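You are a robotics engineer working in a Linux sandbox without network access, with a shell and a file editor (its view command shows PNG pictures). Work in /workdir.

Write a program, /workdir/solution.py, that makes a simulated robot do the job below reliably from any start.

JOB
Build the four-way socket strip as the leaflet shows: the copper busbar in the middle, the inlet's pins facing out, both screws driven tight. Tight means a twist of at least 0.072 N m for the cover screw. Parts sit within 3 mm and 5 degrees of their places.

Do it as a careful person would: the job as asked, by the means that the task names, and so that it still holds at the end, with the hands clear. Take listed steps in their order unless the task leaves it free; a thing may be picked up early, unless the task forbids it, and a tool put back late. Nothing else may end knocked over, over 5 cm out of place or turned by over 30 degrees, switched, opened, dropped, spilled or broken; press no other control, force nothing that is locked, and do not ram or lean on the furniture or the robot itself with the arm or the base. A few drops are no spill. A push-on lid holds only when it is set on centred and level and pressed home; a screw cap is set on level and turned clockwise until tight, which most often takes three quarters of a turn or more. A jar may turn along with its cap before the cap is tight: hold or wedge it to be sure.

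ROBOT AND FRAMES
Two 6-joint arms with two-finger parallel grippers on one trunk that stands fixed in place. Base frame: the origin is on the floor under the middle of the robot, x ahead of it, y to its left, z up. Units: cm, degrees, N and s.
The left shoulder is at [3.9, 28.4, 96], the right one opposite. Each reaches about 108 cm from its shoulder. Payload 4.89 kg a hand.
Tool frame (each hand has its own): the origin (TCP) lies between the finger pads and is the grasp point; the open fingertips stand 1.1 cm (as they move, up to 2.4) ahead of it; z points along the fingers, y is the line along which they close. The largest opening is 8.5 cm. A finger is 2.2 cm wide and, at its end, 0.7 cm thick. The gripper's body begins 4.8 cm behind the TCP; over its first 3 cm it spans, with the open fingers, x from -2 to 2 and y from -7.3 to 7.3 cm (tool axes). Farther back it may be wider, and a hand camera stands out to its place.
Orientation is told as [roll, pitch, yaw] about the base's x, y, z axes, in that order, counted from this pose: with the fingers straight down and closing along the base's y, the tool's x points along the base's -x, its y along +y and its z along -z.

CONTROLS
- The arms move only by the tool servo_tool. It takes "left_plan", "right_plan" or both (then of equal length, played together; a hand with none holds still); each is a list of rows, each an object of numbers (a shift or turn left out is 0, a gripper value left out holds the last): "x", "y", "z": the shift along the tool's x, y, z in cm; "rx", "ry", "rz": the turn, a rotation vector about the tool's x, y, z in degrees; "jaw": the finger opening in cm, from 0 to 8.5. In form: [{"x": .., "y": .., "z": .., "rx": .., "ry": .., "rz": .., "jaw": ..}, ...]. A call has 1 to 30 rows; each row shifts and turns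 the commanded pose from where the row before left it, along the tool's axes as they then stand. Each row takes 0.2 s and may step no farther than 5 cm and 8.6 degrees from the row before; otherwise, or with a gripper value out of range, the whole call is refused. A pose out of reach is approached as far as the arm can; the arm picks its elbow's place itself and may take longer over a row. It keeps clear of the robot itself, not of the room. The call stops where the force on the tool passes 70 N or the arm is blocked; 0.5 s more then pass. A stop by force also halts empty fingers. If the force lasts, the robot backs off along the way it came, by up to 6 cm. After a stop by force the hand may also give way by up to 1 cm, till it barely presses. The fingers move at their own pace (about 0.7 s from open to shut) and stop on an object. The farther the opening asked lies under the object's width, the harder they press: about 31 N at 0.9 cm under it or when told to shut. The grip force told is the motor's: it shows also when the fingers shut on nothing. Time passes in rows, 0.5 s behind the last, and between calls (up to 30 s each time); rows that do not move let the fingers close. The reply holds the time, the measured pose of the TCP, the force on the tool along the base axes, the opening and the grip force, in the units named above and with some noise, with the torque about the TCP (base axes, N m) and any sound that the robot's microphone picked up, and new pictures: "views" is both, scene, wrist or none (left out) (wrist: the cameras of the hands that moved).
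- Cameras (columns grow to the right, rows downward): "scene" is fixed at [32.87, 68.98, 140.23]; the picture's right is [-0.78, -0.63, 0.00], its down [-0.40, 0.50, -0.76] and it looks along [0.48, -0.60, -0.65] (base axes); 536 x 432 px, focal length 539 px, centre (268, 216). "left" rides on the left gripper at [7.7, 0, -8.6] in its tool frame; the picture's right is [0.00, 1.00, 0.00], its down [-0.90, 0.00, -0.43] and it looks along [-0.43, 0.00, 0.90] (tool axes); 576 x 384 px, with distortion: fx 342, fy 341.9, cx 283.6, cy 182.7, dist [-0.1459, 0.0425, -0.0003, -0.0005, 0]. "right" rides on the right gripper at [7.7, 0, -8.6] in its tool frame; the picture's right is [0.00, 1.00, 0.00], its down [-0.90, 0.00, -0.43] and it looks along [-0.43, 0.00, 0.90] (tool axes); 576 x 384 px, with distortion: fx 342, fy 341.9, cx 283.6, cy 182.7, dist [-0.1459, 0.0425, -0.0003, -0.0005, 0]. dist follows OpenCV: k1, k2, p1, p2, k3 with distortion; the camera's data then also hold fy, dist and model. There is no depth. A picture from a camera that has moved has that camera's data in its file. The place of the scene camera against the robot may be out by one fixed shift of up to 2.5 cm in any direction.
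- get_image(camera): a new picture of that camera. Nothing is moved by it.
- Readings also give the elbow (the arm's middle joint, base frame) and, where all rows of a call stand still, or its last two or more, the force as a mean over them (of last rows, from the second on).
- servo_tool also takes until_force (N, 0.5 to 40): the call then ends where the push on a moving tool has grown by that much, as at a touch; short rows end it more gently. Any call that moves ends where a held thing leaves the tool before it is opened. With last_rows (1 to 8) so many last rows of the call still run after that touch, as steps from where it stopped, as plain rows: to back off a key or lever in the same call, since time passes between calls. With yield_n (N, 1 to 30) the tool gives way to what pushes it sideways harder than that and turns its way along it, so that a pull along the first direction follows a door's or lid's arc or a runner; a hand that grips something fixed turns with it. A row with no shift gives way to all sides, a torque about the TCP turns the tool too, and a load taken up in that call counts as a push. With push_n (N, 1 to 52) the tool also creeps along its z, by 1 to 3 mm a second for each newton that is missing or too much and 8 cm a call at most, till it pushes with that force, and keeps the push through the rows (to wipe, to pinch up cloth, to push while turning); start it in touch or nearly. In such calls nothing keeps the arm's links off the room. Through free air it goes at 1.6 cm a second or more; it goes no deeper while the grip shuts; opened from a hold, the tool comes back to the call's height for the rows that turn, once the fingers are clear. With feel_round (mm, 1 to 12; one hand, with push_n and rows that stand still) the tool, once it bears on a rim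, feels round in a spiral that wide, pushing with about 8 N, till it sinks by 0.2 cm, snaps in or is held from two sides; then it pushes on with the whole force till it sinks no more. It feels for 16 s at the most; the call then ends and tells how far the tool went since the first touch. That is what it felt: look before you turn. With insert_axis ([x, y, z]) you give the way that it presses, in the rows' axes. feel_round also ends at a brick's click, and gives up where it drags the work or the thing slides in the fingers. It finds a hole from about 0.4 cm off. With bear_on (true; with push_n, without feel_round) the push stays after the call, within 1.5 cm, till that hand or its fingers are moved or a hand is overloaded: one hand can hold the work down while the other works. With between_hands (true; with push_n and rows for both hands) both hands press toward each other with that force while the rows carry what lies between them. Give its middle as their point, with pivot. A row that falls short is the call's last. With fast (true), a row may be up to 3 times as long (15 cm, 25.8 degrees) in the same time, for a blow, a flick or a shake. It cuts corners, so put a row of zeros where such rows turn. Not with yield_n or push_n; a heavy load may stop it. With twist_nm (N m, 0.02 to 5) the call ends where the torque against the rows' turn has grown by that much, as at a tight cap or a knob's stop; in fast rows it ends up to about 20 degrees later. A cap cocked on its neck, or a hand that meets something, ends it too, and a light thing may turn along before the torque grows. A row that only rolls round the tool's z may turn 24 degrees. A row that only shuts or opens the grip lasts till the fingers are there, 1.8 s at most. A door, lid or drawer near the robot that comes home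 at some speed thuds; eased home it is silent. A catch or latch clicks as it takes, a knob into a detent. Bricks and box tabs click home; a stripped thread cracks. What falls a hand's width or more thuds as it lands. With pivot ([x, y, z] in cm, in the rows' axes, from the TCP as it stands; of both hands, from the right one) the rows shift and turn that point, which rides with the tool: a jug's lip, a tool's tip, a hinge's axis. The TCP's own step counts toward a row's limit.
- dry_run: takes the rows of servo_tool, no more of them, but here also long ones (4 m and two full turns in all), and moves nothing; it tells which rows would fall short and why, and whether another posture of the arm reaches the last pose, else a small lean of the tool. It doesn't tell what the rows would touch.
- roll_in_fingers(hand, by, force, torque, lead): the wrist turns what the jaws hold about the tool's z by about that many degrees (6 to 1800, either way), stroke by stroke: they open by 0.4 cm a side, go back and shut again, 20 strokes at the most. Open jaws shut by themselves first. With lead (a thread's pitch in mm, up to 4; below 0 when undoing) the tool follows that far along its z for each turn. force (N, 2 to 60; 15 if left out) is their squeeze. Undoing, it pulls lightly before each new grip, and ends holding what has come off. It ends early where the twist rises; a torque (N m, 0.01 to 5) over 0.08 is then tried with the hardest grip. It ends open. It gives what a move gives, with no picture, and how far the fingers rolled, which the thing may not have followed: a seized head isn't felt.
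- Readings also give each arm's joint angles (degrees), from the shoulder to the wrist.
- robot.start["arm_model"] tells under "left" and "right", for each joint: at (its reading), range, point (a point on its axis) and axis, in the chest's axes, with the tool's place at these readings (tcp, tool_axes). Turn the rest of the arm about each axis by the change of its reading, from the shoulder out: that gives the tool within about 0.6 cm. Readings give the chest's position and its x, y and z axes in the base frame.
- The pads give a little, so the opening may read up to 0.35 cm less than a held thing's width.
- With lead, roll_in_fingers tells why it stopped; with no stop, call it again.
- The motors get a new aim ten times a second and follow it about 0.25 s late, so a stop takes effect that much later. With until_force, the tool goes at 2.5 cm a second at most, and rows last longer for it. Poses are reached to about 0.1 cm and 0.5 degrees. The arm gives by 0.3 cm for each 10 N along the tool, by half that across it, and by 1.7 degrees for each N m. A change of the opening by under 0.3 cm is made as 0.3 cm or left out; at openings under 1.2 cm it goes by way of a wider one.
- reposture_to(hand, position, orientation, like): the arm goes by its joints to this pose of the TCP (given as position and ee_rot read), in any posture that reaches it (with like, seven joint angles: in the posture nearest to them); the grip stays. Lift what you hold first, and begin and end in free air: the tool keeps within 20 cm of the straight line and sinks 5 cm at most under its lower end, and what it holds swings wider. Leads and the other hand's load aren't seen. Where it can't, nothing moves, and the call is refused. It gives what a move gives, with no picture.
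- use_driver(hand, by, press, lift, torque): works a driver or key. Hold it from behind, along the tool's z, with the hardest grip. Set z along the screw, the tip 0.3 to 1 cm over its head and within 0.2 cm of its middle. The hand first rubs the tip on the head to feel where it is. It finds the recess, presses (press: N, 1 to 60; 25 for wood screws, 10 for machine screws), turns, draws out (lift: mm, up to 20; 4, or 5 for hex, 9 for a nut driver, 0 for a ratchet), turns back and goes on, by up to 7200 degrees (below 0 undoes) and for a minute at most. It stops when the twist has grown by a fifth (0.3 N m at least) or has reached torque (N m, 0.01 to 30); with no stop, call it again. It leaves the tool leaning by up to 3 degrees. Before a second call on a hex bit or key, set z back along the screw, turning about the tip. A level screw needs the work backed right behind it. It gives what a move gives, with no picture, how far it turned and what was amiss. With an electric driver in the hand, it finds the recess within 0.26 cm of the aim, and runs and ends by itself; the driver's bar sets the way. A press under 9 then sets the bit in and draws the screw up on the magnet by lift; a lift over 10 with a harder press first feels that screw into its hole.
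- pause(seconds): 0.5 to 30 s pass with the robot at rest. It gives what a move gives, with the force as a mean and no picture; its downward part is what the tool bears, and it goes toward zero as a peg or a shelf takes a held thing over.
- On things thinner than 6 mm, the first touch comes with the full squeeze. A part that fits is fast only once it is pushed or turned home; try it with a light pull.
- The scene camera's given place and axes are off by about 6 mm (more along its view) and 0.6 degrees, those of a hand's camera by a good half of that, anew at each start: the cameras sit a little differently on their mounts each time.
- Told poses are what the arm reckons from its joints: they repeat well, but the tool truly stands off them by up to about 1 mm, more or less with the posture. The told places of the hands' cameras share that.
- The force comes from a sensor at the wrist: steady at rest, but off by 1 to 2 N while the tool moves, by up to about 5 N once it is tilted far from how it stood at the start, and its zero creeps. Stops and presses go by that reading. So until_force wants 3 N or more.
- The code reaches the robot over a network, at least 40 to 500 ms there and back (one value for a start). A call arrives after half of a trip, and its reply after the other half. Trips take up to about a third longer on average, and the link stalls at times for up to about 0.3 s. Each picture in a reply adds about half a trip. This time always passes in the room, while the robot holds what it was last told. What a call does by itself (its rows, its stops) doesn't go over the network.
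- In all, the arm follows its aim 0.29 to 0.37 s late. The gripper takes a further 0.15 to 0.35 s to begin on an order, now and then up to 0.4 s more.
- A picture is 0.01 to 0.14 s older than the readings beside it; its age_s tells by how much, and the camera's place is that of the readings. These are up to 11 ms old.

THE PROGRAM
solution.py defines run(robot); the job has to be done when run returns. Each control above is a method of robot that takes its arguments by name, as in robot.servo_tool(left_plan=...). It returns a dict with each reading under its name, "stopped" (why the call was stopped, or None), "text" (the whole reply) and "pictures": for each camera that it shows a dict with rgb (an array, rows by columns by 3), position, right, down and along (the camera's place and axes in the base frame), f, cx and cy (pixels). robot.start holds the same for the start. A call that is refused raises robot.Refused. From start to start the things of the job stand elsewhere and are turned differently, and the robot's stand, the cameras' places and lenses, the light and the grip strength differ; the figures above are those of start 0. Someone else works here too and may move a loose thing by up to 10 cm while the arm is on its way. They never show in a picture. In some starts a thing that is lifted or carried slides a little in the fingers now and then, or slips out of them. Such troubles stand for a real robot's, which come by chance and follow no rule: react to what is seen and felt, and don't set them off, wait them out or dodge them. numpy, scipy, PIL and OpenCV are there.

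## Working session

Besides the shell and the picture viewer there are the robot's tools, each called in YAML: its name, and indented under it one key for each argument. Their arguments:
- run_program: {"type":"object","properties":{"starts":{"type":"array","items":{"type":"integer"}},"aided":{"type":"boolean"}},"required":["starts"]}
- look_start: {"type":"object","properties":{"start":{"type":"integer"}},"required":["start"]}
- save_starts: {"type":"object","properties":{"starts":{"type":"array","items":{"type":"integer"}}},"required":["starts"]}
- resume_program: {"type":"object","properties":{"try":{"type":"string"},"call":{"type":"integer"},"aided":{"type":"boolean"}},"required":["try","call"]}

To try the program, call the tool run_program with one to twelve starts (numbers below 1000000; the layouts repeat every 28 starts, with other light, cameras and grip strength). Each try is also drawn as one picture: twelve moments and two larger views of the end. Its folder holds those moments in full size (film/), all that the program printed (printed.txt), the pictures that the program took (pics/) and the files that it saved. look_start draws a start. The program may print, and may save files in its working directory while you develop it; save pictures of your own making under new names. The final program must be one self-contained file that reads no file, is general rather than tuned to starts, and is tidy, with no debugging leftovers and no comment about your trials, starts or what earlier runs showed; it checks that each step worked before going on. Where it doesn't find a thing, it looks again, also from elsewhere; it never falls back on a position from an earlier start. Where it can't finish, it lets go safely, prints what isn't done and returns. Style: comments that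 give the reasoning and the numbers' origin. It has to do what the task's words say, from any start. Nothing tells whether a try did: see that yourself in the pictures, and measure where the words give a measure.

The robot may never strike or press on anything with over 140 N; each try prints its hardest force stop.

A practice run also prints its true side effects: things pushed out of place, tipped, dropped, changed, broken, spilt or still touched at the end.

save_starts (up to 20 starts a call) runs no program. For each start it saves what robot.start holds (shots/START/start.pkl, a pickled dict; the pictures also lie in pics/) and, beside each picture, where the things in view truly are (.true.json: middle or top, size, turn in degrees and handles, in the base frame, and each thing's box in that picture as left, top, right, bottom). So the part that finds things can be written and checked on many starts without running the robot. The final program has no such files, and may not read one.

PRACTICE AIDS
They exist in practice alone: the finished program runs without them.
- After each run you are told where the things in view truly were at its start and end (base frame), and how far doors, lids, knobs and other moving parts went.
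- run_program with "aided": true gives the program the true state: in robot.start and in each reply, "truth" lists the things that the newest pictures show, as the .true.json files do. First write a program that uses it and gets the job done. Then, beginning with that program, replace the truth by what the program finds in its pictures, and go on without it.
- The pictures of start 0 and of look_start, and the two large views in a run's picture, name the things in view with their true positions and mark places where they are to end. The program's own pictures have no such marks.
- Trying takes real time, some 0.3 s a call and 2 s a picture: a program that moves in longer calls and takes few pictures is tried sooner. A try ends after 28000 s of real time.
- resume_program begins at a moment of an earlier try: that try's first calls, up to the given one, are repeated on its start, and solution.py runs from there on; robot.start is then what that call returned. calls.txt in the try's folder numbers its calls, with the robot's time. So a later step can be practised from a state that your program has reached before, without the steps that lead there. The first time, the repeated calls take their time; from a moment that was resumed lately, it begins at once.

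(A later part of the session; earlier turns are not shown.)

```bash
cd /workdir && cat src/70_grasps.py src/80_worker.py
```

```text
# ---------------------------------------------------------------------------------------------
# Choosing a grasp
# ---------------------------------------------------------------------------------------------

UPRIGHT = (0, -10, 10, -20, 20)  # tilts at which the camera still judges a seat well
ANY_TILT = (0, -15, 15, -25, 25, -35, 35, -42, 42, -47, 47, 55)
RELEASE = 0.55  # by which the jaws open to let go; a change under 0.3 is not made truly
SKEWS = (-15, 15, -30, 30, -45, 45, -60, 60)
DEPTHS = (0.45, 0.52, 0.7, 0.85, 1.0, 1.3, 1.7, 2.2, 2.8, 3.5)  # of the fingertips under a handle's top
PAD = np.array([(x, 0, -back) for x in np.arange(-1.05, 1.1, 0.1) for back in np.arange(0.05, 3.7, 0.1)])


class Grasp(NamedTuple):
    hand: Hand
    tool: np.ndarray  # in the thing's frame as it lies
    held: np.ndarray  # the thing in the tool's frame, once the jaws have squared it
    width: float
    opening: float  # on the way in
    goal: np.ndarray


@functools.cache
def pad_places(half_length, deepest, tilt, depths):
    """Ways to lay a pad on a face that it may go down by `deepest`.

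    Each is (merit, place of the pad's tip along the face and in height over its top). The merit
    grows with the area touched, up to the 4 square cm beyond which the grip is no firmer.
    """
    pad, places = apply(tool_pose((0, 0, 0), 0, tilt), PAD)[:, ::2], []
    for depth in sorted({min(depth, deepest) for depth in depths}):
        height = 1.1 * abs(math.sin(math.radians(tilt))) - depth
        on = pad[pad[:, 1] + height < 0, 0]
        for share in (0, -0.35, 0.35, -0.7, 0.7) if len(on) else ():
            along = share * half_length - on.mean()
            area = 0.01 * np.sum(np.abs(on + along) < half_length)
            if area > min(0.3, 0.25 * half_length * deepest):
                places.append((0.5 * math.log(min(area, 4)) - 0.6 * abs(share), along, height))
    return places


def holds(thing, tilts, skews):
    """Ways to grip a thing as it lies, best first: (merit, tool pose, width, normal of the gripped faces)."""
    T, found = thing.pose, []
    underside = apply(T, thing.kind.hull)[:, 2].min()
    most_level = min(abs((T @ frame)[2, 1]) for frame, _ in thing.kind.handles)
    for rank, (frame, size) in enumerate(thing.kind.handles):
        frame = T @ frame
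        if abs(frame[2, 1]) > min(most_level + 0.15, 0.5):
            continue
        centre, yaw = frame[:3, 3], yaw_and_tilt(frame)[0]
        half_length, half_height = (np.abs(axis @ frame[:3, :3]) @ size / 2 for axis in (flat(0, 0, 0, yaw)[:3, 0], UP))
        low = centre[2] + half_height - underside < 0.9  # a screw is taken with the fingertips on the mat
        foot, top = ((underside + 0.02, centre[2] + 0.1) if low
                     else (max(centre[2] - half_height, underside + 0.25), centre[2] + half_height))
        off_balance = length((centre - thing.middle)[:2]) + 0.1 * (rank > 0) + 10 * abs(frame[2, 1])
        for tilt, flip, skew in itertools.product(tilts, (0, 180), skews):
            lean = tool_pose((0, 0, 0), yaw + flip + skew, tilt)
            missed = sum(length(rotvec(inverse(lean) @ tool)) < 12 for tool in thing.missed_with)
            # Jaws that come askew meet the thing while they are wider open, and so stand higher.
            first_met = min(8.5, (size[1] + 2.2 * math.sin(math.radians(abs(skew)))) / math.cos(math.radians(skew)))
            depths = DEPTHS[-1:] if low else [d for d in DEPTHS if d > 0.44 + tip_reach(size[1]) - tip_reach(first_met)]
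            for merit, along, height in pad_places(round(half_length, 2), round(top - foot, 2), tilt, tuple(depths)):
                tip = tool_pose((along, 0, top + height), 0, tilt) @ pose((0, 0, -tip_reach(size[1])))
                found.append((merit - 0.12 * off_balance - (tilt / 50) ** 2 - abs(skew) / 30 - missed,
                              flat(*centre[:2], 0, yaw + flip + skew) @ tip, size[1], frame[:3, 1] * (-1 if flip else 1)))
    return sorted(found, key=lambda hold: -hold[0])


def plan_grasp(bench, hands, thing, goals, tilts=ANY_TILT, skews=(0,), tightest=0.3, tilt_cost=0.0):
    """The best grasp with which a hand can take the thing and leave it at one of the goals.

    With a skew the jaws come at the thing askew and square it as they shut, which lets a leaning
    hand reach farther. `tightest` is the least room that the fingers need at the goal.
    """
    with_it, without_it = bench.obstacles(), bench.obstacles(thing)
    best, best_merit = None, -np.inf

    def room(obstacles, hand, T, opening, least):
        """A bonus of up to 0.5 for the room around the hand; minus infinity if it has none."""
        return next((bonus for margin, gap, bonus in ((0.75, 0.12, 0.5), (0.3, 0.12, 0.35), (0.1, 0.12, 0.25), (0, 0, 0))
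                     if margin >= least and obstacles.admit(hand, T, opening, margin, gap)), -np.inf)

    for merit, tool, width, normal in holds(thing, tilts, skews):
        if merit + 1.1 < best_merit:
            break
        able = [hand for hand in hands if hand.reaches(tool)]
        if not able or not without_it.admit(able[0], tool, width, 0.1, 0.12):
            continue
        squaring = turn_between(normal, tool[:3, 1])
        held = inverse(tool) @ turned(thing.pose, squaring, apply(tool, tip_reach(width) * UP))
        slacks = (2.5, 4, 6) if length(squaring) > 10 else (2, 1.4, 0.9)
        for hand in able:
            openings = [width + slack for slack in slacks if width + slack < 8.6]
            bonus, opening = max((room(with_it, hand, tool, opening, 0.3), opening) for opening in openings)
            for goal in goals:
                there = goal @ inverse(held)
                total = merit + bonus - tilt_cost * abs(yaw_and_tilt(there)[1]) + 0.1 * hand.is_out
                if total + 0.5 > best_merit and hand.can_work_at(there):
                    total += room(without_it, hand, there, width + RELEASE, tightest)
                    total -= 0.0005 * abs(hand.posture(tool)[1] - hand.posture(there)[1])
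                    if total > best_merit:
                        best, best_merit = Grasp(hand, inverse(thing.pose) @ tool, held, width, opening, goal), total
    return best


# ---------------------------------------------------------------------------------------------
# Looking, taking and setting down
# ---------------------------------------------------------------------------------------------

SLIGHT_TURNS = np.array([0, -12, 12, -24, 24])
MEETING_PLACE = (68, 0, BENCH_TOP + 14)  # of the hands: between them, and well inside the bench's edge


class Worker:
    """What the two hands can do on the bench. One works at a time, while the other is parked."""

    def __init__(self, robot):
        self.robot, self.bench = robot, Bench()
        self.hands = [Hand(robot, "left"), Hand(robot, "right")]

    def travel(self, hand, goal, jaw=None):
        """Takes the hand from a pose above the things to another, as low as there is room."""
        for other in self.hands:
            if other is not hand and other.is_out and goal is not hand.park and not self.bench.carried_by(other):
                self.travel(other, other.park)
        load = self.bench.carried_by(hand)
        obstacles, start = self.bench.obstacles(*self.hands), hand.pose
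        carried = np.vstack([np.empty((0, 3))] + [apply(inverse(start) @ t.pose, t.kind.points[::3]) for t in load])
        (yaw, tilt), (end_yaw, end_tilt) = yaw_and_tilt(start), yaw_and_tilt(goal)
        short = wrap(end_yaw - yaw)
        for height, turn in itertools.product(BENCH_TOP + np.arange(8, 44, 4), (short, short - math.copysign(360, short))):
            stations = np.array([[*start[:3, 3], yaw, tilt], [*start[:2, 3], max(start[2, 3], height), yaw, tilt],
                                 [*goal[:2, 3], max(goal[2, 3], height), yaw + turn, end_tilt],
                                 [*goal[:3, 3], yaw + turn, end_tilt]])
            legs = []
            for a, b in zip(stations, stations[1:]):
                count = math.ceil(max(length((b - a)[:3]) / 3.2, length((b - a)[3:]) / 6.5))
                legs.append([hand.within_reach(tool_pose(s[:3], *s[3:])) for s in np.linspace(a, b, count + 1)[1:]])
            rolls = [hand.posture(T)[1] for T in [start] + sum(legs, [])]
            limit = max(hand.ROLL_LIMIT, abs(rolls[0])) + 3
            if (np.abs(np.diff(rolls, append=rolls[-1])) < 90).all() and max(map(abs, rolls)) < limit and all(
                    obstacles.admit(hand, T, opening, 1.5, 1.0) and obstacles.clear_of(apply(T, carried), 1.5, 1.0)
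                    for T in legs[1] for opening in {hand.opening, jaw or hand.opening}):
                hand.go(*sum(legs, [])[:-1], goal, step=4.5, jaw=jaw)
                return
        raise Setback("there is no free way for the hand")

    def viewpoints(self, hand, point, distance):
        """Poses from which the hand's camera looks at a point."""
        obstacles = self.bench.obstacles()
        for yaw, tilt in itertools.product(range(-180, 180, 30), (0, -20, 20, 40)):
            T = tool_pose((0, 0, 0), yaw, tilt)
            T = shifted(T, point - apply(T @ hand.mount, distance * UP))
            if hand.reaches(T, 2) and obstacles.admit(hand, T, 8.5, 1.5, 2.5):
                yield T

    def look_round(self, point, count, distance, hands=None):
        """Views of a point from sides as different as can be reached."""
        for distance in distance + np.arange(0, 30, 5):
            poses, hand = max((([*self.viewpoints(hand, point, distance)], hand) for hand in hands or self.hands),
                              key=lambda found: len(found[0]) + 5 * found[1].is_out)
            if len(poses) >= 2 * count:
                break
        chosen = []
        for _ in range(min(count, len(poses))):
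            chosen.append(max(poses, key=lambda T: min([length(rotvec(inverse(T) @ other)) for other in chosen] + [100])
                              - 0.1 * length(rotvec(inverse(T) @ hand.pose))))
        chosen.sort(key=lambda T: hand.posture(T)[1] * (1 if hand.posture(hand.pose)[1] < 0 else -1))
        views = []
        for T in chosen:
            self.travel(hand, T, jaw=8.5)
            views.append(hand.look())
        return views

    def overview(self, aside=0):
        """Views of the whole bench from 30 cm above it, four from each hand."""
        views = []
        for hand in self.hands:
            outer, inner = (36, 10) if hand.side > 0 else (-44, -16)
            for x, y, tilt in ((61, outer, 0), (61, inner, 0), (81, inner, -6), (81, outer, -6)):
                T = tool_pose((x - abs(aside) / 3, y + aside, BENCH_TOP + 30), -aside, tilt)
                self.travel(hand, hand.within_reach(T), jaw=8.5)
                views.append(hand.look())
        return views

    def look_for(self, things, least):
        """Seeks each thing from close by, around the place where it was last."""
        for thing in things:
            thing.lose()
            middle = np.r_[np.clip(thing.middle[:2], *WORK_AREA.T), BENCH_TOP]
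            views = self.look_round(middle, 3, 22 + thing.kind.radius / 2)
            self.bench.review(views)
            area = middle[:2, None] + np.array([-1, 1]) * (STRAYING + 3 + thing.kind.radius)
            self.bench.take_stock(views, area, least, fallen=True)
            self.note("looked for", thing.kind.name, least, thing.lost or (_f(thing.quality), _f(thing.pose)), [t.kind.name for t in self.bench.lost])  # DEV

    def search_bench(self):
        """Seeks the lost things all over the bench, from other places each time."""
        for aside in (0, 10, -10):
            sought = self.bench.lost
            if sought:
                self.bench.take_stock(self.overview(aside), fallen=True)
                self.look_for([thing for thing in sought if not thing.lost], 0.3)
        self.bench.stock = [thing for thing in self.bench.stock if not (thing.lost and thing.kind in (RACK, SCREW_BLOCK))]
        if self.bench.lost:
            raise Setback(f"the {self.bench.lost[0].kind.name} is nowhere to be seen")

    def find_lost(self):
        self.look_for(self.bench.lost, 0.42)
        self.search_bench()

    def confirm(self, thing, views):
        """Corrects a thing's pose by these views, and tells whether it still is about where it was."""
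        kind, before, others = thing.kind, thing.pose, self.bench.others(thing)
        start = right_way_round(kind, before, views, others)
        fits = [fit(self.bench.shape_of(thing), start, views, ON_BENCH, others, doubt) for doubt in (0, 0.7)]
        T, quality = max(fits, key=lambda found: found[1] - 0.1 * length((found[0] - start)[:3, 3]))
        self.note("confirm", kind.name, quality, inverse(before) @ T, *[f[1] for f in fits])  # DEV
        if quality < 0.3:
            thing.lose()
            raise Setback(f"the {kind.name} is no longer where it was")
        if kind is LENS and T[2, 2] > 0.9:  # it is round, so its yaw means nothing
            T = T @ flat(0, 0, 0, yaw_of(before) - yaw_of(T))
        thing.put(right_way_round(kind, T, views, others))
        return length((T - before)[:3, 3]) < 0.8 and length(rotvec(inverse(before) @ thing.pose)) < 12

    def take(self, thing, grasp, lift=True):
        """Picks a thing up, unless a last look shows it elsewhere. Tells whether it did."""
        hand = grasp.hand
        self.travel(hand, hand.within_reach(raised(thing.pose @ grasp.tool, 7)), jaw=grasp.opening)
        if not self.confirm(thing.root, [hand.look()]):
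            return False
        target = thing.pose @ grasp.tool
        on_mat = apply(target, hand_points(round(grasp.width, 1)))[:, 2].min() < BENCH_TOP + 0.1
        thing.missed_with.append(target)  # until it proves good
        hand.go(raised(target, 4.5))
        hand.lower(target, *((0.3, 0.1) if on_mat else (0, 0.2)))
        if hand.pose[2, 3] > target[2, 3] + 0.25:
            thing.root.lose()
            raise Setback(f"the fingers met something on the way to the {thing.kind.name}")
        hand.grip()
        if thing.first_taken_at is None:
            thing.first_taken_at = thing.pose
        # The jaws centre and square the thing; its other offsets stay as they were on the bench.
        miss = target[:3, :3].T @ ((target - hand.pose)[:3, 3] * (1, 1, not on_mat))
        thing.put(hand.pose @ pose(miss * (1, 0, 1)) @ grasp.held, hand)
        self.note("gripped", thing.kind.name, hand.opening, grasp.width, inverse(hand.pose) @ target)  # DEV
        if lift:
            hand.rise(9 if thing.kind is DRIVER else 4.5)
        if not max(0.08, grasp.width - 0.35) < hand.opening < grasp.width + 0.6:
            raise Setback(f"the {thing.kind.name} is not in the jaws as it should be")
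        thing.missed_with.clear()
        return True

    def fetch(self, thing, plan, hands):
        """Gets a thing into one of these hands with a grasp made by `plan`, moving it first if none suits."""
        for _ in range(7):
            grasp = plan()
            self.note("plan", thing.kind.name, grasp)  # DEV
            if not grasp:
                self.bring_near(thing.root, plan, hands)
            elif self.take(thing, grasp):
                return grasp
        raise Setback(f"the {thing.kind.name} could not be taken")

    def measure_held(self, thing, view):
        """Finds how a thing sits in the jaws. One view cannot tell which way it has slid, if it has."""
        hand = thing.holder
        T, quality = fit_in_jaws(thing.kind, thing.pose, view, self.bench.others(thing), hand.pose @ hand.pads)
        self.note("held", thing.kind.name, quality, inverse(hand.pose @ hand.pads) @ T @ inverse(thing.pose) @ hand.pose @ hand.pads)  # DEV
        if quality < 0.28 or length(apply(T, thing.kind.middle) - thing.middle) > 0.22:
            raise Setback(f"the {thing.kind.name} has slid in the fingers")
        thing.put(T, hand)

    def let_go(self, thing, T, holder=None):
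        hand = thing.holder
        hand.set_jaw(hand.opening + RELEASE)
        thing.put(T, holder)
        hand.rise(7)

    def set_down(self, thing, goal):
        hand, target = thing.holder, goal @ inverse(thing.local)
        self.travel(hand, hand.within_reach(raised(target, 4.5)))
        hand.lower(target, 0.8)
        self.note("set down", hand.pose[2, 3] - target[2, 3])  # DEV
        self.let_go(thing, goal)

    def open_places(self, thing, rest, hands, suits=lambda T: True):
        """Places for a thing with room around it, within easy reach of these hands if possible."""
        def beyond_reach(points):
            return 0.5 * sum(np.maximum(length(points.mean(2) - hand.shoulder[:2]) - 84, 0) for hand in hands)

        yaws = yaw_of(thing.pose) + SLIGHT_TURNS if thing.kind in LOADED else range(0, 360, 30)
        for enough in (3.5, 8, 14):  # a leaning hand needs room for its whole length
            places = [T for _, T in self.bench.free_places(thing, rest, yaws, beyond_reach, enough) if suits(T)]
            if places:
                break
        return places if thing.kind in LOADED else [alike for T in places for alike in thing.kind.alike(T)]

    def put_aside(self, thing):
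        """Sets a held thing down on the bench in any way that it can lie."""
        hand, obstacles = thing.holder, self.bench.obstacles(thing)
        for rest in thing.kind.rests:
            for goal in self.open_places(thing, rest, [hand]):
                there = goal @ inverse(thing.local)
                if hand.can_work_at(there) and obstacles.admit(hand, raised(there, 0.5), hand.opening + RELEASE, 0.3, 0):
                    return self.set_down(thing, goal)
        raise Setback(f"there is no place to put the {thing.kind.name} down")

    def can_slide(self, thing, grasp):
        obstacles = self.bench.obstacles(thing)
        return thing.kind in LOADED and all(
            obstacles.clear_of(apply(T, thing.kind.points), 0.3, 0)
            and obstacles.admit(grasp.hand, T @ inverse(grasp.held), grasp.width, 0.3, 0.12)
            for T in on_the_way(thing.pose, grasp.goal, 20))

    def move(self, thing, goals):
        """Takes a thing to one of these poses on the bench; tells whether any grasp allows that."""
        for skews in ((0,), SKEWS) if goals else ():
            grasp = plan_grasp(self.bench, self.hands, thing, goals, ANY_TILT, skews)
            if not grasp:
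                continue
            slides = self.can_slide(thing, grasp)
            tips_over = angle_between(thing.pose[2, :3], grasp.goal[2, :3]) > 30
            self.note("move", thing.kind.name, grasp, slides)  # DEV
            if not self.take(thing, grasp, lift=not slides):
                return True
            if slides:
                grasp.hand.go(grasp.goal @ inverse(thing.local), step=0.8)
                self.let_go(thing, grasp.goal)
            else:
                self.set_down(thing, grasp.goal)
            if tips_over:
                self.look_for([thing], 0.3)
                self.search_bench()
            return True
        return False

    def meeting(self, thing, taker):
        """Where a long thing, held by its side, can be taken by its top: the hands lean toward each other.

        Gives the giver's pose, the taker's in the thing's frame, and the width that the taker grips.
        """
        giver, found = thing.holder, []
        for yaw, lean, flip, (frame, size) in itertools.product(range(0, 360, 20), (-45, 45), (0, 180), thing.kind.handles):
            T = flat(*MEETING_PLACE, yaw) @ pose(turn=lean * X) @ pose(-thing.kind.middle)
            grip = frame @ tool_pose((0, 0, tip_reach(size[1]) - 0.1 * size[2]), flip)
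            poses = {giver: T @ inverse(thing.local), taker: T @ grip}
            if frame[2, 2] > 0.9 and all(hand.reaches(at, 5) and at[2, 2] < -0.5 and at[1, 2] * hand.side < -0.5
                                         for hand, at in poses.items()):
                giving, taking = (apply(at, hand_points(6.0)) for at in poses.values())
                if KDTree(giving).query(taking)[0].min() > 1.5:
                    effort = sum(abs(hand.posture(at)[1]) for hand, at in poses.items()) + 10 * abs(frame[0, 3])
                    found.append((effort, poses[giver], grip, size[1]))
        if not found:
            raise Setback(f"the hands cannot pass the {thing.kind.name} to each other")
        return min(found, key=lambda meeting: meeting[0])[1:]

    def hand_over(self, thing):
        giver, kind = thing.holder, thing.kind
        taker = next(hand for hand in self.hands if hand is not giver)
        for last_try in (False, True):
            giving, grip, width = self.meeting(thing, taker)
            self.travel(giver, giving)
            self.travel(taker, thing.pose @ grip @ pose((0, 0, -14)), jaw=min(width + 3, 8.5))
            try:
                taker.back_off(-9)
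                views = [taker.look()]
                T, quality = fit(kind, thing.pose, views, (0.3, 0.1, 0.3, 0.1, 8, 0.1), (), 0.7, giver.pose @ giver.pads)
                self.note("offered", quality, inverse(thing.pose) @ T, len(kind.marks) and mark_contrast(kind, T, views, ()))  # DEV
                thing.put(T if quality > 0.3 else thing.pose, giver)
                if len(kind.marks) and mark_contrast(kind, thing.pose, views, ()) < 0.25 and not last_try:
                    thing.put(thing.pose @ turned(np.eye(4), 180 * X, kind.middle), giver)  # that was its underside
                    continue
                taker.go(thing.pose @ grip, step=0.6)
                taker.grip()
                if taker.opening > 0.08:
                    thing.put(thing.pose, taker)
                    return giver.set_jaw(giver.opening + 2)
            finally:
                (taker if thing.holder is giver else giver).back_off(14)
        raise Setback(f"the other hand missed the {kind.name}")

    def stand_up(self, thing):
        """Stands a thing that is too long for the jaws up from its side; tells whether any grasp allows that."""
        grasp = plan_grasp(self.bench, self.hands, thing, [raised(thing.pose, 8)], UPRIGHT)
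        if grasp and self.take(thing, grasp):
            self.hand_over(thing)
            self.put_aside(thing)
            self.look_for([thing], 0.3)
            self.search_bench()
        return grasp is not None

    def bring_near(self, thing, plan, hands):
        """Moves a thing that is too far, hemmed in or tipped over to where `plan` finds a grasp.

        Failing that, it is turned onto a side, from which it may be stood up, or at least brought nearer.
        """
        def suits(goal):
            before = thing.pose
            thing.put(goal)
            grasp = plan()
            thing.put(before)
            return grasp is not None

        if thing.kind in (COPPER, BRASS, COVER) and abs(thing.pose[2, 2]) < 0.5 and self.stand_up(thing):
            return
        usual, *tipped = thing.kind.rests
        if not (self.move(thing, self.open_places(thing, usual, hands, suits))
                or any(self.move(thing, self.open_places(thing, rest, hands)) for rest in tipped)):
            thing.lose()
            raise Setback(f"no hand can take the {thing.kind.name} where it lies")
```

```bash
cd /workdir && cat src/90_job.py dev/devtail.py dev/build.sh
```

```text
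# ---------------------------------------------------------------------------------------------
# The job
# ---------------------------------------------------------------------------------------------

# Seats in the base. Within a step of the leaflet, the parts that need the fingers beside them
# go in before their neighbours.
BUSBAR_SEATS = [(4.8, -1.4), (4.8, 1.4), (4.8, 0)]  # brass, brass, copper
SMALL_SEATS = {SURGE_BLOCK: (-12.2, 1.3), CUTOUT: (-12.2, -1.3), LENS: (-6.2, -1.7), INLET: (-15, 0), ROCKER: (-9.2, 0)}
# A screw is taken from the mat and held upright by one grasp, so the hand leans at both ends.
SCREW_TILTS = (60, 55)
SCREW_ENTRY = 0.8  # how deep it goes before the fingertips meet the cover; let go, it drops onto its thread
# A screw's hole takes it within 1 mm, so places 1.4 mm apart leave no gap. The grasp errs most along its x.
PECKS = sorted(np.vstack([disc(0.28, corners=6)[:, ::-1], disc(0.54, corners=12)]), key=lambda at: length(at * (1, 1.3)))
TIGHT = 0.13  # N m: well over the 0.072 asked for, and half of what turns the whole strip on the mat


class Seat(NamedTuple):
    holder: Thing
    local: np.ndarray  # the part's pose in its holder
    depth: float  # how much higher the part stands when it bears on the rim

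    @property
    def pose(self):
        return self.holder.pose @ self.local

    def turned_like(self, part, T):
        """This seat in the one of the part's equivalent turns that is nearest to T."""
        return self._replace(local=min(part.kind.alike(self.local),
                                       key=lambda local: length(rotvec(inverse(T) @ self.holder.pose @ local))))

    def holds(self, part):
        """Is the part here, with no corner of it left up on the rim?"""
        misses = [apply(part.pose, part.kind.hull) - apply(T, part.kind.hull) for T in part.kind.alike(self.pose)]
        return any(length(miss[:, :2]).max() < 1 and -0.5 < miss[:, 2].min() and miss[:, 2].max() < 0.6 * self.depth
                   for miss in misses)


class Assembly(Worker):
    def __init__(self, robot):
        super().__init__(robot)
        self.base, self.cover, self.driver, self.block = (self.bench.all(kind)[0]
                                                          for kind in (BASE, COVER, DRIVER, DRIVER_BLOCK))
        self.driving_hand = None
        stock = self.bench.all
        busbars, inserts = zip(stock(BRASS) + stock(COPPER), BUSBAR_SEATS), zip(stock(INSERT), ((x, 0) for x in SOCKETS))
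        self.seats = {  # in the leaflet's order
            **{part: Seat(self.base, pose((*place, POCKET_FLOOR)), 0.7) for part, place in [*busbars, *inserts]},
            **{part: Seat(insert, pose((0, 0, RECESS_FLOOR)), 0.3) for part, insert in zip(stock(SHUTTER), stock(INSERT))},
            **{stock(kind)[0]: Seat(self.base, pose((*place, POCKET_FLOOR)), 0.7) for kind, place in SMALL_SEATS.items()}}

    def survey(self):
        """Finds everything, and the error of each hand's camera from views of the base."""
        views = self.overview()
        self.bench.map_room(views)
        self.bench.take_stock(views)
        if self.base.lost:
            self.search_bench()
        self.bench.map_room(views)
        for hand in self.hands[::-1]:
            point = min((apply(self.base.pose, (x, 0, 1)) for x in (-8, 0, 8)), key=lambda p: length(p - hand.shoulder))
            close = self.look_round(point, 6, 21, [hand])
            T, agreement = calibrate(hand, BASE, self.base.pose, close)
            self.note("calibrated", hand.name, agreement, hand.mount, T)  # DEV
            views += close
        for thing in self.bench.stock:
            thing.lose()
        self.bench.take_stock(views)
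        self.note("missing", [thing.kind.name for thing in self.bench.lost])  # DEV
        self.search_bench()
        self.bench.map_room(views)
        self.driving_hand = min(self.hands, key=lambda hand: length(hand.shoulder - self.block.middle))

    def aim_at(self, part, seat):
        """Measures the held part and what takes it in one picture, so that the arm's errors cancel."""
        view = part.holder.look()
        self.measure_held(part, view)
        return self.confirm(seat.holder.root, [view])

    def push_in(self, part, seat):
        """Lowers the held part into its seat, and lets go."""
        hand, depth, press = part.holder, seat.depth, 4 if part.kind is SCREW else 12

        def goal(height=0.0):
            return raised(seat.pose @ inverse(part.local), height)

        def is_home():
            return hand.pose[2, 3] - goal()[2, 3] < 0.6 * min(depth, 0.5)

        for _ in range(3):
            if part.kind is COVER:  # it would hide the base
                aside = 6.5 * seat.pose[:3, 1] * np.sign(-seat.pose[0, 1])
                self.travel(hand, hand.within_reach(shifted(goal(4.5), aside)))
            else:
                self.travel(hand, hand.within_reach(goal(depth + 4)))
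            if not self.aim_at(part, seat):
                continue
            if not hand.reaches(goal(), 0.2):
                break
            hand.go(hand.within_reach(goal(depth + 4)))
            hand.descend(goal(depth + 1.6), goal(depth + 0.6))
            if part.kind is not COVER and not self.aim_at(part, seat):
                continue
            hand.settle(goal(depth + 0.6), part.kind.radius)
            self.note("settled", inverse(goal(depth + 0.6)) @ hand.pose)  # DEV
            hand.touch(goal(-0.8), press)
            self.note("touch gap", hand.pose[2, 3] - goal()[2, 3], inverse(goal()) @ hand.pose, hand.force)  # DEV
            if part.kind is SCREW:  # it would fold over in the fingers if it were rubbed on the cover
                for at in itertools.takewhile(lambda _: not is_home(), PECKS):
                    over = shifted(goal(depth), flat(0, 0, 0, yaw_and_tilt(hand.pose)[0])[:3, :2] @ at)
                    hand.go(raised(hand.pose, 1.6), raised(over, 1.4), raised(over, 0.4), step=0.6)
                    hand.touch(raised(over, -depth - 0.8), press)
                    self.note("peck", at, flat(0, 0, 0, -yaw_and_tilt(hand.pose)[0])[:3, :3] @ (hand.pose - goal())[:3, 3])  # DEV
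            elif not is_home():
                hand.play([hand.pose] * 3, push_n=10, feel_round=3, insert_axis=[*map(float, -hand.pose[2, :3])])
                hand.touch(raised(hand.pose, -depth - 0.8), press)
                self.note("felt", hand.pose[2, 3] - goal()[2, 3], inverse(goal()) @ hand.pose, hand.force)  # DEV
            if is_home():
                return self.let_go(part, seat.pose)
            hand.rise(2)
        raise Setback(f"the {part.kind.name} does not go into its seat")

    def sits(self, part, seat, views):
        """Measures from these views how the part has come to sit, and tells whether that is as it should."""
        if part.kind is SCREW:  # on its thread, its head is 0.45 cm above the cover
            head, plain = find_head(raised(seat.pose, SCREW_ENTRY), views)
            self.note("head", head, plain)  # DEV
            return plain > 0.65 and length(head[:2]) < 0.2 and head[2] < 0.8
        shape, others = self.bench.shape_of(part), self.bench.others(part)
        fits = [fit(shape, seat.pose, views, ANY_POSE, others, doubt) for doubt in (0, 0.7)]
        T, quality = max(fits, key=lambda found: found[1])
        if part.kind is COVER and quality > 0.4 and np.abs(apply(T, COVER.hull) - apply(seat.pose, COVER.hull))[:, 2].max() < 0.25:
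            self.base.put(flat(*T[:2, 3], BENCH_TOP, yaw_of(T)))  # it is down all round, so the hidden base went with it
        part.put(right_way_round(part.kind, T, views, others) if part.kind is INLET else T)
        self.note("inspect", part.kind.name, quality, inverse(seat.pose) @ T, seat.holds(part), *[f[1] for f in fits])  # DEV
        return quality > 0.25 and seat.holds(part)

    def inspect(self, part, seat):
        views = self.look_round(part.middle, 3, 18 + part.kind.radius / 3)
        if part.kind is not COVER:
            self.confirm(seat.holder.root, views)
        if not self.sits(part, seat, views):
            part.lose()
            raise Setback(f"the {part.kind.name} does not sit as it should")
        part.put(seat.pose, seat.holder)

    def fit_part(self, part, seat, tilts=UPRIGHT):
        def plan():
            return plan_grasp(self.bench, self.hands, part, part.kind.alike(seat.pose), tilts, tightest=0, tilt_cost=0.02)

        if part.holder is not seat.holder:
            grasp = None if seat.holds(part) else self.fetch(part, plan, self.hands)
            seat = seat.turned_like(part, grasp.goal if grasp else part.pose)
            if grasp:
                self.push_in(part, seat)
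            self.inspect(part, seat)

    def check_parts(self):
        """Looks the parts over once more, and refits any that later work has jolted out of its seat."""
        views = [view for x in (-11, 0, 9) for view in self.look_round(apply(self.base.pose, (x, 0, 2)), 2, 21)]
        self.confirm(self.base, views)
        for part, seat in self.seats.items():
            if part.holder is seat.holder and part.kind not in (COPPER, BRASS):  # the inserts hold those down
                seat = seat.turned_like(part, part.pose)
                if self.sits(part, seat, views):
                    part.put(seat.pose, seat.holder)
                else:
                    part.lose()
        self.find_lost()
        for part, seat in self.seats.items():
            self.fit_part(part, seat)

    def place_base(self):
        """Shifts the base, if need be, so that the screwdriver's hand reaches both screws upright."""
        def beyond_reach(points):
            return np.maximum(length(points - self.driving_hand.shoulder[:2]).max(-1) - 88, 0)

        for _ in range(4):
            if beyond_reach(apply(self.base.pose, [(x, 0, 0) for x in SCREW_HOLES])[:, :2]) < 1:
                return
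            places = self.bench.free_places(self.base, np.eye(4), yaw_of(self.base.pose) + SLIGHT_TURNS, beyond_reach)
            if not self.move(self.base, [T for merit, T in places if merit > places[0][0] - 0.3]):
                break
        raise Setback("there is no place for the base within the screwdriver's reach")

    def fit_cover(self):
        seat = Seat(self.base, pose((0, 0, COVER_SEAT)), 0.5)
        if length(self.cover.middle - self.base.middle) > 4:  # else it is on already, perhaps askew
            self.place_base()
            self.check_parts()
        self.fit_part(self.cover, seat)

    def drive(self, screw, seat):
        driver, hand = self.driver, self.driving_hand

        def plan():
            return plan_grasp(self.bench, [hand], driver, DRIVER.alike(raised(driver.pose, 5)), (0,))

        def goal(height):
            """The tool's pose with the tip that high over the cover, and the wrist in the middle of its range."""
            tip = raised(seat.pose, SCREW_ENTRY + height)
            return min((tip @ flat(0, 0, 0, yaw) @ inverse(driver.local) for yaw in range(0, 360, 15)),
                       key=lambda T: abs(hand.posture(T)[1]))

        self.fit_part(screw, seat, SCREW_TILTS)
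        if driver.holder is not hand:
            self.put_driver_back()
            self.fetch(driver, plan, [hand])
        self.travel(hand, goal(4))
        if not self.aim_at(driver, seat):
            raise Setback("the strip has moved")
        hand.descend(goal(1.5))  # 0.6 cm over the head
        hand.settle(goal(1.5), 10)
        for _ in range(8):  # a screw takes 6.5 turns, and a call makes about two
            reply = hand.call("use_driver", hand=hand.name, by=3600, press=10, lift=4, torque=TIGHT)
            grown, height = "twist" in (reply["stopped"] or ""), driver.pose[2, 3] - BENCH_TOP - STRIP_TOP
            self.note("drove", reply["turned"], inverse(raised(seat.pose, SCREW_ENTRY)) @ driver.pose, reply["stopped"])  # DEV
            # It is tight once it resists at the very start of a call, with its head (0.35 cm) down on the cover.
            if grown and reply["turned"] < 12 and height < 0.6:
                return hand.rise(3)
            if reply["stopped"] and not grown:
                break
        screw.put(screw.pose)  # to be looked at anew
        raise Setback("the screw does not come tight")

    def put_driver_back(self):
        seat = Seat(self.block, pose((0, 0, BLOCK_FLOOR)), BLOCK_TOP - BLOCK_FLOOR)
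        hand = self.driver.holder
        if isinstance(hand, Hand):
            local = min((seat.local @ flat(0, 0, 0, yaw) for yaw in range(0, 360, 15)),
                        key=lambda T: abs(hand.posture(self.block.pose @ T @ inverse(self.driver.local))[1]))
            seat = seat._replace(local=local)
            self.push_in(self.driver, seat)
            self.inspect(self.driver, seat)
        elif not self.driver.holder:
            self.fit_part(self.driver, seat, (45, 55, -45, -55))

    def tidy_up(self):
        self.put_driver_back()
        block, home = self.block, self.block.first_taken_at
        for _ in range(3):
            if home is None or length((block.pose - home)[:2, 3]) < 2.5:
                return
            # It is square, and was never turned by as much as an eighth of a turn.
            yaw = yaw_of(block.pose) + wrap(yaw_of(home) - yaw_of(block.pose), 90)
            self.move(block, [flat(*home[:3, 3] - short * X, yaw + turn) for turn in (0, -10, 10) for short in (0, 1.5)])
        raise Setback("the screwdriver's block cannot be put back")

    def steps(self):
        """What is to be done and how, in the leaflet's order."""
        screws = [(screw, Seat(self.base, pose((x, 0, STRIP_TOP - SCREW_ENTRY)), SCREW_ENTRY))
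                  for screw, x in zip(self.bench.all(SCREW), SCREW_HOLES)]
        return [("finding the parts", self.survey),
                *((f"fitting the {part.kind.name}", functools.partial(self.fit_part, part, seat))
                  for part, seat in self.seats.items()),
                ("fitting the cover", self.fit_cover),
                *(("setting a screw in", functools.partial(self.fit_part, *screw, SCREW_TILTS)) for screw in screws),
                *(("driving a screw", functools.partial(self.drive, *screw)) for screw in screws),
                ("putting the screwdriver back", self.tidy_up)]

    def free_hands(self):
        """Backs out of whatever went wrong and puts down what the hands still hold."""
        for hand in self.hands:
            if hand.is_out and hand.pose[2, 3] < BENCH_TOP + 25:
                hand.rise(5)
            for thing in [thing for thing in self.bench.stock if thing.holder is hand]:
                hand.set_jaw(0)
                if hand.opening > 0.08 and thing is self.driver:
                    self.put_driver_back()
                    continue
                if hand.opening > 0.08:
                    self.put_aside(thing)
                thing.lose()

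    def attempt(self, step):
        """Carries a step out, with a few fresh starts. Returns the last setback if it never worked."""
        last = None
        for _ in range(15):
            try:
                if last:
                    self.free_hands()
                    self.find_lost()
                step()
                return None
            except Setback as setback:
                self.note("SETBACK", setback)  # DEV
                last = setback
        return last

    def work(self):
        steps = self.steps()
        for number, (_, step) in enumerate(steps):
            setback = self.attempt(step)
            if setback:
                print(f"Giving up, since {setback}. Not done: {', '.join(name for name, _ in steps[number:])}.")
                break
        for finish in [self.free_hands] + [functools.partial(self.travel, hand, hand.park) for hand in self.hands]:
            try:
                finish()
            except Setback as setback:
                print(f"The hands are not clear, since {setback}.")


def run(robot):
    Assembly(robot).work()


# DEV ONLY
import pickle, traceback, copy
_LOG = open('log.txt', 'w'); _S = {'t': 0, 'pic': 0, 'call': 0}
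def _f(a):
    if isinstance(a, Grasp):
        T = a.goal @ inverse(a.held)
        return f'{a.hand.name} tool{np.round(a.tool[:3,3],2).tolist()} open {a.opening:.1f} goal{np.round(T[:3,3],1).tolist()} yt{np.round(yaw_and_tilt(T)).tolist()}'
    if isinstance(a, np.ndarray) and a.shape == (4, 4):
        return '[' + ' '.join(f'{x:.2f}' for x in a[:3, 3]) + ' | ' + ' '.join(f'{x:.1f}' for x in rotvec(a)) + ']'
    if isinstance(a, np.ndarray): return str(np.round(a, 2).tolist())
    if isinstance(a, (float, np.floating)): return f'{a:.2f}'
    return str(a)
def _note(self, *a):
    _LOG.write(f"{_S['t']:.0f}s c{_S['call']} p{_S['pic']} " + ' '.join(map(_f, a)) + '\n'); _LOG.flush()
Worker.note = _note
_hn = Hand.note; _SEEN = set()
def _hnote(self, r):
    _S['t'] = r['time_s']
    for t in r.get('truth') or ():
        if t['name'] not in _SEEN: _SEEN.add(t['name']); _note(None, 'TRUTH', {k: v for k, v in t.items() if k != 'box'})
    for l in r.get('text', '').split('\n'):
        if l and not l.startswith(('time_s', 'left_', 'right_', 'chest', 'stops so far')) and 'changed by as much as was asked' not in l and 'joints allow' not in l and _S['call']: _note(None, '   >>', l[:220])
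    return _hn(self, r)
Hand.note = _hnote
_look = Hand.look
def _hlook(self):
    v = _look(self); _S['pic'] += 1
    pic = dict(v.picture); pic['rgb'] = cv2.imencode('.png', pic['rgb'])[1]
    pickle.dump(dict(pic=pic, hand=self.name, opening=self.opening, mount=self.mount, pose=self.pose,
                     things=[(t.kind.name, t.pose, isinstance(t.holder, Hand)) for t in _S['w'].bench.things]), open(f"v{_S['pic']:03d}.pkl", 'wb'))
    return v
Hand.look = _hlook
class _R:
    def __init__(s, r): s.r = r; s.start = r.start; s.Refused = r.Refused
    def __getattr__(s, n):
        def f(**k):
            _S['call'] += 1
            return getattr(s.r, n)(**k)
        return f
_init = Worker.__init__
def _winit(self, robot): _S['w'] = self; _init(self, robot)
Worker.__init__ = _winit
def _save(w, n):
    T = w._all; idx = lambda h: h.name if isinstance(h, Hand) else T.index(h) if h else None
    pickle.dump(dict(things=[(t.kind.name, t.local, idx(t.holder), t.lost, t in w.bench.stock) for t in T], on_mat=np.packbits(w.bench.on_mat), clutter=w.bench.clutter[::5, ::5].copy(),
        hands=[(h.mount, h.pads, h.pose, h.opening) for h in w.hands], home=[t.first_taken_at for t in T], dh=w.driving_hand.name, S={k: v for k, v in _S.items() if k != 'w'}), open(f'state{n:02d}.pkl', 'wb'))
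def _load(w, f):
    d = pickle.load(open(f, 'rb')); K = {k.name: k for k in globals().values() if isinstance(k, Kind)}; T = w._all
    for t, (n, l, h, lost, _) in zip(T, d['things']): t.kind, t.local, t.lost, t.holder = K[n], l, lost, None if h is None else T[h] if isinstance(h, int) else w.hands[h == 'right']
    w.bench.stock = [t for t, x in zip(T, d['things']) if x[4]]
    w.bench.on_mat = np.unpackbits(d['on_mat']).reshape(w.bench.on_mat.shape) > 0; w.bench.clutter = np.kron(d['clutter'], np.ones((5, 5), np.float32))
    for h, x in zip(w.hands, d['hands']): h.mount, h.pads, h.pose, h.opening = x
    w.driving_hand = w.hands[d['dh'] == 'right']
    for t, x in zip(T, d['home']): t.first_taken_at = x
    _S.update(d['S'])
RESUME = None
STOP = 99
SKIP = ()
if SKIP: Assembly.check_parts = lambda self: None
_steps = Assembly.steps
def _dsteps(self):
    first = 0; self._all = list(self.bench.stock); steps = _steps(self)
    if RESUME:
        _load(self, f'/workdir/runs/{RESUME[0]}/state{RESUME[1]:02d}.pkl'); first = RESUME[1]
    def wrap_(n, name, step):
        done = []
        def f():
            if n and not done: _save(self, n); self.note('=== step', n); done.append(1)
            step()
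        return name, f
    return [wrap_(n, *s) for n, s in enumerate(steps) if first <= n < STOP and n not in SKIP]
Assembly.steps = _dsteps
_hinit = Hand.__init__
def _hi(self, robot, name):
    if RESUME: robot.start = pickle.load(open('/workdir/shots/0/start.pkl', 'rb'))
    _hinit(self, robot, name)
Hand.__init__ = _hi
#EXP
_run = run
def run(robot):
    try: _run(_R(robot))
    except Exception:
        _note(None, traceback.format_exc()); print(traceback.format_exc()[-400:])
    print('end', _S['t'], _S['call'], _S['pic'])
#!/bin/bash
# dev/build.sh [run step]: builds solution.py with dev logging; with arguments, for resuming at that step
cd /workdir; cat src/*.py dev/devtail.py > solution.py
if [ -n "$1" ]; then sed -i "s/^RESUME = None/RESUME = ('$1', $2)/" solution.py; grep "=== step $2\$" runs/$1/log.txt; fi
if [ -n "$3" ]; then sed -i "s/^STOP = 99/STOP = $3/" solution.py; fi
if [ -n "$SKIP" ]; then sed -i "s/^SKIP = ()/SKIP = $SKIP/" solution.py; fi
if [ -n "$EXP" ]; then sed -i "/^#EXP/r $EXP" solution.py; fi
python3 -m py_compile solution.py; date
```

```bash
cd /workdir && cp -r src tmp/src_ctx8a && ls runs/026_start45 | head -30 && sed -n '/=== step 17$/,$p' runs/026_start45/log.txt | cut -c1-210 | head -120; cat runs/026_start45/printed.txt
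```

```text
calls.txt
film
film.png
log.txt
pics
printed.txt
solution.py
state01.pkl
state02.pkl
state03.pkl
state04.pkl
state05.pkl
state06.pkl
state07.pkl
state08.pkl
state09.pkl
state10.pkl
state11.pkl
state12.pkl
state13.pkl
state14.pkl
state15.pkl
state16.pkl
state17.pkl
state18.pkl
v001.pkl
v002.pkl
v003.pkl
v004.pkl
v005.pkl
1426s c524 p134 === step 17
1458s c536 p140 confirm base 0.57 [-0.00 0.02 0.00 | -0.0 -0.0 0.2] 0.57 0.57
1458s c536 p140 inspect insert 0.60 [-0.02 0.01 -0.03 | 0.0 -0.5 -0.2] True 0.60 0.60
1458s c536 p140 inspect insert 0.56 [0.01 0.03 -0.01 | 0.6 0.3 -0.3] True 0.56 0.56
1458s c536 p140 inspect insert 0.58 [0.02 -0.04 -0.02 | -0.3 0.3 -0.4] True 0.58 0.58
1458s c536 p140 inspect insert 0.57 [0.01 -0.03 -0.02 | -0.5 0.5 -0.2] True 0.57 0.57
1458s c536 p140 inspect shutter 0.84 [0.05 -0.01 -0.02 | -0.3 0.0 0.1] True 0.84 0.84
1458s c536 p140 inspect shutter 0.83 [-0.04 -0.03 -0.01 | -0.3 -0.2 -0.2] True 0.83 0.83
1458s c536 p140 inspect shutter 0.88 [-0.00 -0.07 -0.02 | -0.7 1.4 -0.6] True 0.88 0.88
1458s c536 p140 inspect shutter 0.86 [0.01 -0.06 -0.02 | -0.8 1.1 -0.9] True 0.86 0.85
1458s c536 p140 inspect surge block 0.73 [0.06 -0.03 -0.02 | -1.0 -1.2 -0.9] True 0.73 0.73
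1458s c536 p140 inspect cutout 0.78 [0.04 -0.05 -0.05 | -0.0 -1.0 0.9] True 0.78 0.78
1458s c536 p140 inspect pilot lens 0.53 [-0.02 -0.01 0.01 | -0.7 -0.1 -21.5] True 0.53 0.53
1458s c536 p140 inspect inlet 0.84 [0.03 0.08 -0.03 | 0.5 0.2 -0.6] True 0.84 0.84
1458s c536 p140 inspect rocker 0.70 [-0.03 0.01 0.03 | -0.1 0.9 -0.7] True 0.70 0.70
1458s c536 p140 plan cover right tool[-0.0, 0.0, 2.72] open 7.9 goal[84.2, -15.0, 77.4] yt[-90.0, 0.0]
1468s c538 p141 confirm cover 0.98 [0.04 0.01 -0.00 | -0.0 0.0 -0.1] 0.98 0.98
1476s c542 p141 gripped cover 5.89 5.90 [0.09 -0.00 -0.02 | -0.0 -0.1 0.0]
1482s c545 p142 held cover 0.88 [0.01 0.01 0.02 | 0.0 -0.0 0.0]
1482s c545 p142 confirm base 0.69 [0.04 0.02 -0.00 | 0.0 0.0 -0.1] 0.69 0.69
1497s c552 p142 settled [0.04 -0.00 -0.01 | 0.1 0.2 0.4]
1502s c553 p142 touch gap -0.01 [0.04 0.02 0.01 | -0.1 0.1 -0.0] [0.8, -0.2, 0.5]
1521s c561 p145 inspect cover 0.96 [0.00 0.00 -0.07 | 0.0 0.1 -0.0] True 0.96 0.96
1521s c561 p145 === step 18
1521s c561 p145 plan screw None
1521s c561 p145 move screw right tool[-2.26, 0.15, 2.13] open 6.8 goal[71.4, -10.4, 76.7] yt[90.0, -25.0] False
1530s c563 p146 confirm screw 0.49 [0.01 0.18 0.10 | 7.8 0.0 -0.8] 0.44 0.49
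1539s c567 p146 gripped screw 0.96 0.85 [0.05 -0.13 -0.01 | 0.1 0.2 0.1]
1552s c571 p146 set down 0.12
1556s c573 p146 plan screw right tool[-1.76, 0.0, 3.56] open 2.9 goal[84.2, -10.5, 80.5] yt[90.0, -29.0]
1561s c575 p147 confirm screw 0.25 [-0.09 -0.44 -0.95 | 1.6 0.0 -0.2] 0.06 0.25
1561s c575 p147 SETBACK the screw is no longer where it was
1580s c582 p150 looked for screw 0.42 ('0.53', '[84.40 -2.04 77.91 | -72.8 65.0 78.6]') []
1580s c582 p150 plan screw None
1580s c582 p150 SETBACK no hand can take the screw where it lies
1603s c589 p153 looked for screw 0.42 ('0.65', '[73.58 -10.84 74.20 | -120.3 1.2 132.8]') []
1603s c589 p153 plan screw right tool[-1.76, 0.0, 3.56] open 2.9 goal[85.2, -10.2, 80.5] yt[126.0, -29.0]
1607s c591 p154 confirm screw 0.77 [0.00 0.04 0.02 | -0.3 0.0 0.0] 0.77 0.68
1616s c595 p154 gripped screw 0.88 0.85 [-0.07 0.02 -0.09 | 0.0 -0.4 0.0]
1624s c598 p155 held screw 0.69 [0.00 -0.01 -0.00 | 0.0 -0.0 2.2]
1624s c598 p155 confirm base 0.77 [-0.01 -0.04 -0.00 | 0.0 -0.0 -0.1] 0.77 0.77
1629s c601 p156 held screw 0.69 [0.00 0.02 0.00 | -0.0 0.0 -0.7]
1629s c601 p156 confirm base 0.68 [-0.01 0.03 -0.00 | -0.0 -0.0 0.1] 0.68 0.68
1639s c606 p156 settled [-0.01 -0.06 -0.02 | -0.2 -0.0 0.0]
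1643s c607 p156 touch gap 0.57 [-0.24 -0.04 -0.52 | -0.2 -0.1 -0.1] [1.2, -1.2, 0.6]
1647s c609 p156 peck [0.14, 0.0] [0.18, 0.04, 0.89]
1654s c611 p156 peck [-0.14, -0.0] [-0.13, 0.01, 0.08]
1655s c612 p156    >> heard: thud
1655s c612 p156    >> stopped in row 1 (right hand): the force on the tool passed its limit at 147 N (the readings are from after the stop); the commanded pose is now the measured one
1655s c612 p156 SETBACK stopped in row 1 (right hand): the force on the tool passed its limit at 147 N (the readings are from after the stop); the commanded pose is now the measured one
1675s c620 p159 looked for screw 0.42 True ['screw']
1740s c644 p170 looked for screw 0.30 True ['screw']
1824s c680 p186 SETBACK the screw is nowhere to be seen
1848s c686 p189 looked for screw 0.42 True ['screw']
1913s c710 p200 looked for screw 0.30 True ['screw']
1997s c746 p216 SETBACK the screw is nowhere to be seen
2022s c752 p219 looked for screw 0.42 True ['screw']
2087s c776 p230 looked for screw 0.30 True ['screw']
2196s c818 p249 looked for screw 0.30 True ['screw']
2196s c818 p249 SETBACK the screw is nowhere to be seen
2214s c825 p252 looked for screw 0.42 True ['screw']
2278s c849 p263 looked for screw 0.30 True ['screw']
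2362s c885 p279 SETBACK the screw is nowhere to be seen
2387s c891 p282 looked for screw 0.42 True ['screw']
2452s c915 p293 looked for screw 0.30 True ['screw']
2536s c951 p309 SETBACK the screw is nowhere to be seen
2560s c957 p312 looked for screw 0.42 True ['screw']
2625s c981 p323 looked for screw 0.30 True ['screw']
2688s c1005 p334 looked for screw 0.30 True ['screw']
2728s c1023 p342 SETBACK the screw is nowhere to be seen
2752s c1029 p345 looked for screw 0.42 True ['screw']
2816s c1053 p356 looked for screw 0.30 True ['screw']
2879s c1077 p367 looked for screw 0.30 True ['screw']
2920s c1095 p375 SETBACK the screw is nowhere to be seen
2945s c1101 p378 looked for screw 0.42 True ['screw']
3010s c1125 p389 looked for screw 0.30 True ['screw']
3095s c1161 p405 SETBACK the screw is nowhere to be seen
3118s c1167 p408 looked for screw 0.42 True ['screw']
3183s c1191 p419 looked for screw 0.30 True ['screw']
3266s c1227 p435 SETBACK the screw is nowhere to be seen
3291s c1233 p438 looked for screw 0.42 True ['screw']
3355s c1257 p449 looked for screw 0.30 True ['screw']
3437s c1293 p465 SETBACK the screw is nowhere to be seen
3460s c1299 p468 looked for screw 0.42 True ['screw']
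3523s c1323 p479 looked for screw 0.30 True ['screw']
3628s c1365 p498 looked for screw 0.30 True ['screw']
3628s c1365 p498 SETBACK the screw is nowhere to be seen
3646s c1372 p501 looked for screw 0.42 True ['screw']
3709s c1396 p512 looked for screw 0.30 True ['screw']
3791s c1432 p528 SETBACK the screw is nowhere to be seen
Giving up, since the screw is nowhere to be seen. Not done: setting a screw in, setting a screw in, driving a screw, driving a screw, putting the screwdriver back.
end 3800.6 1434 528
```

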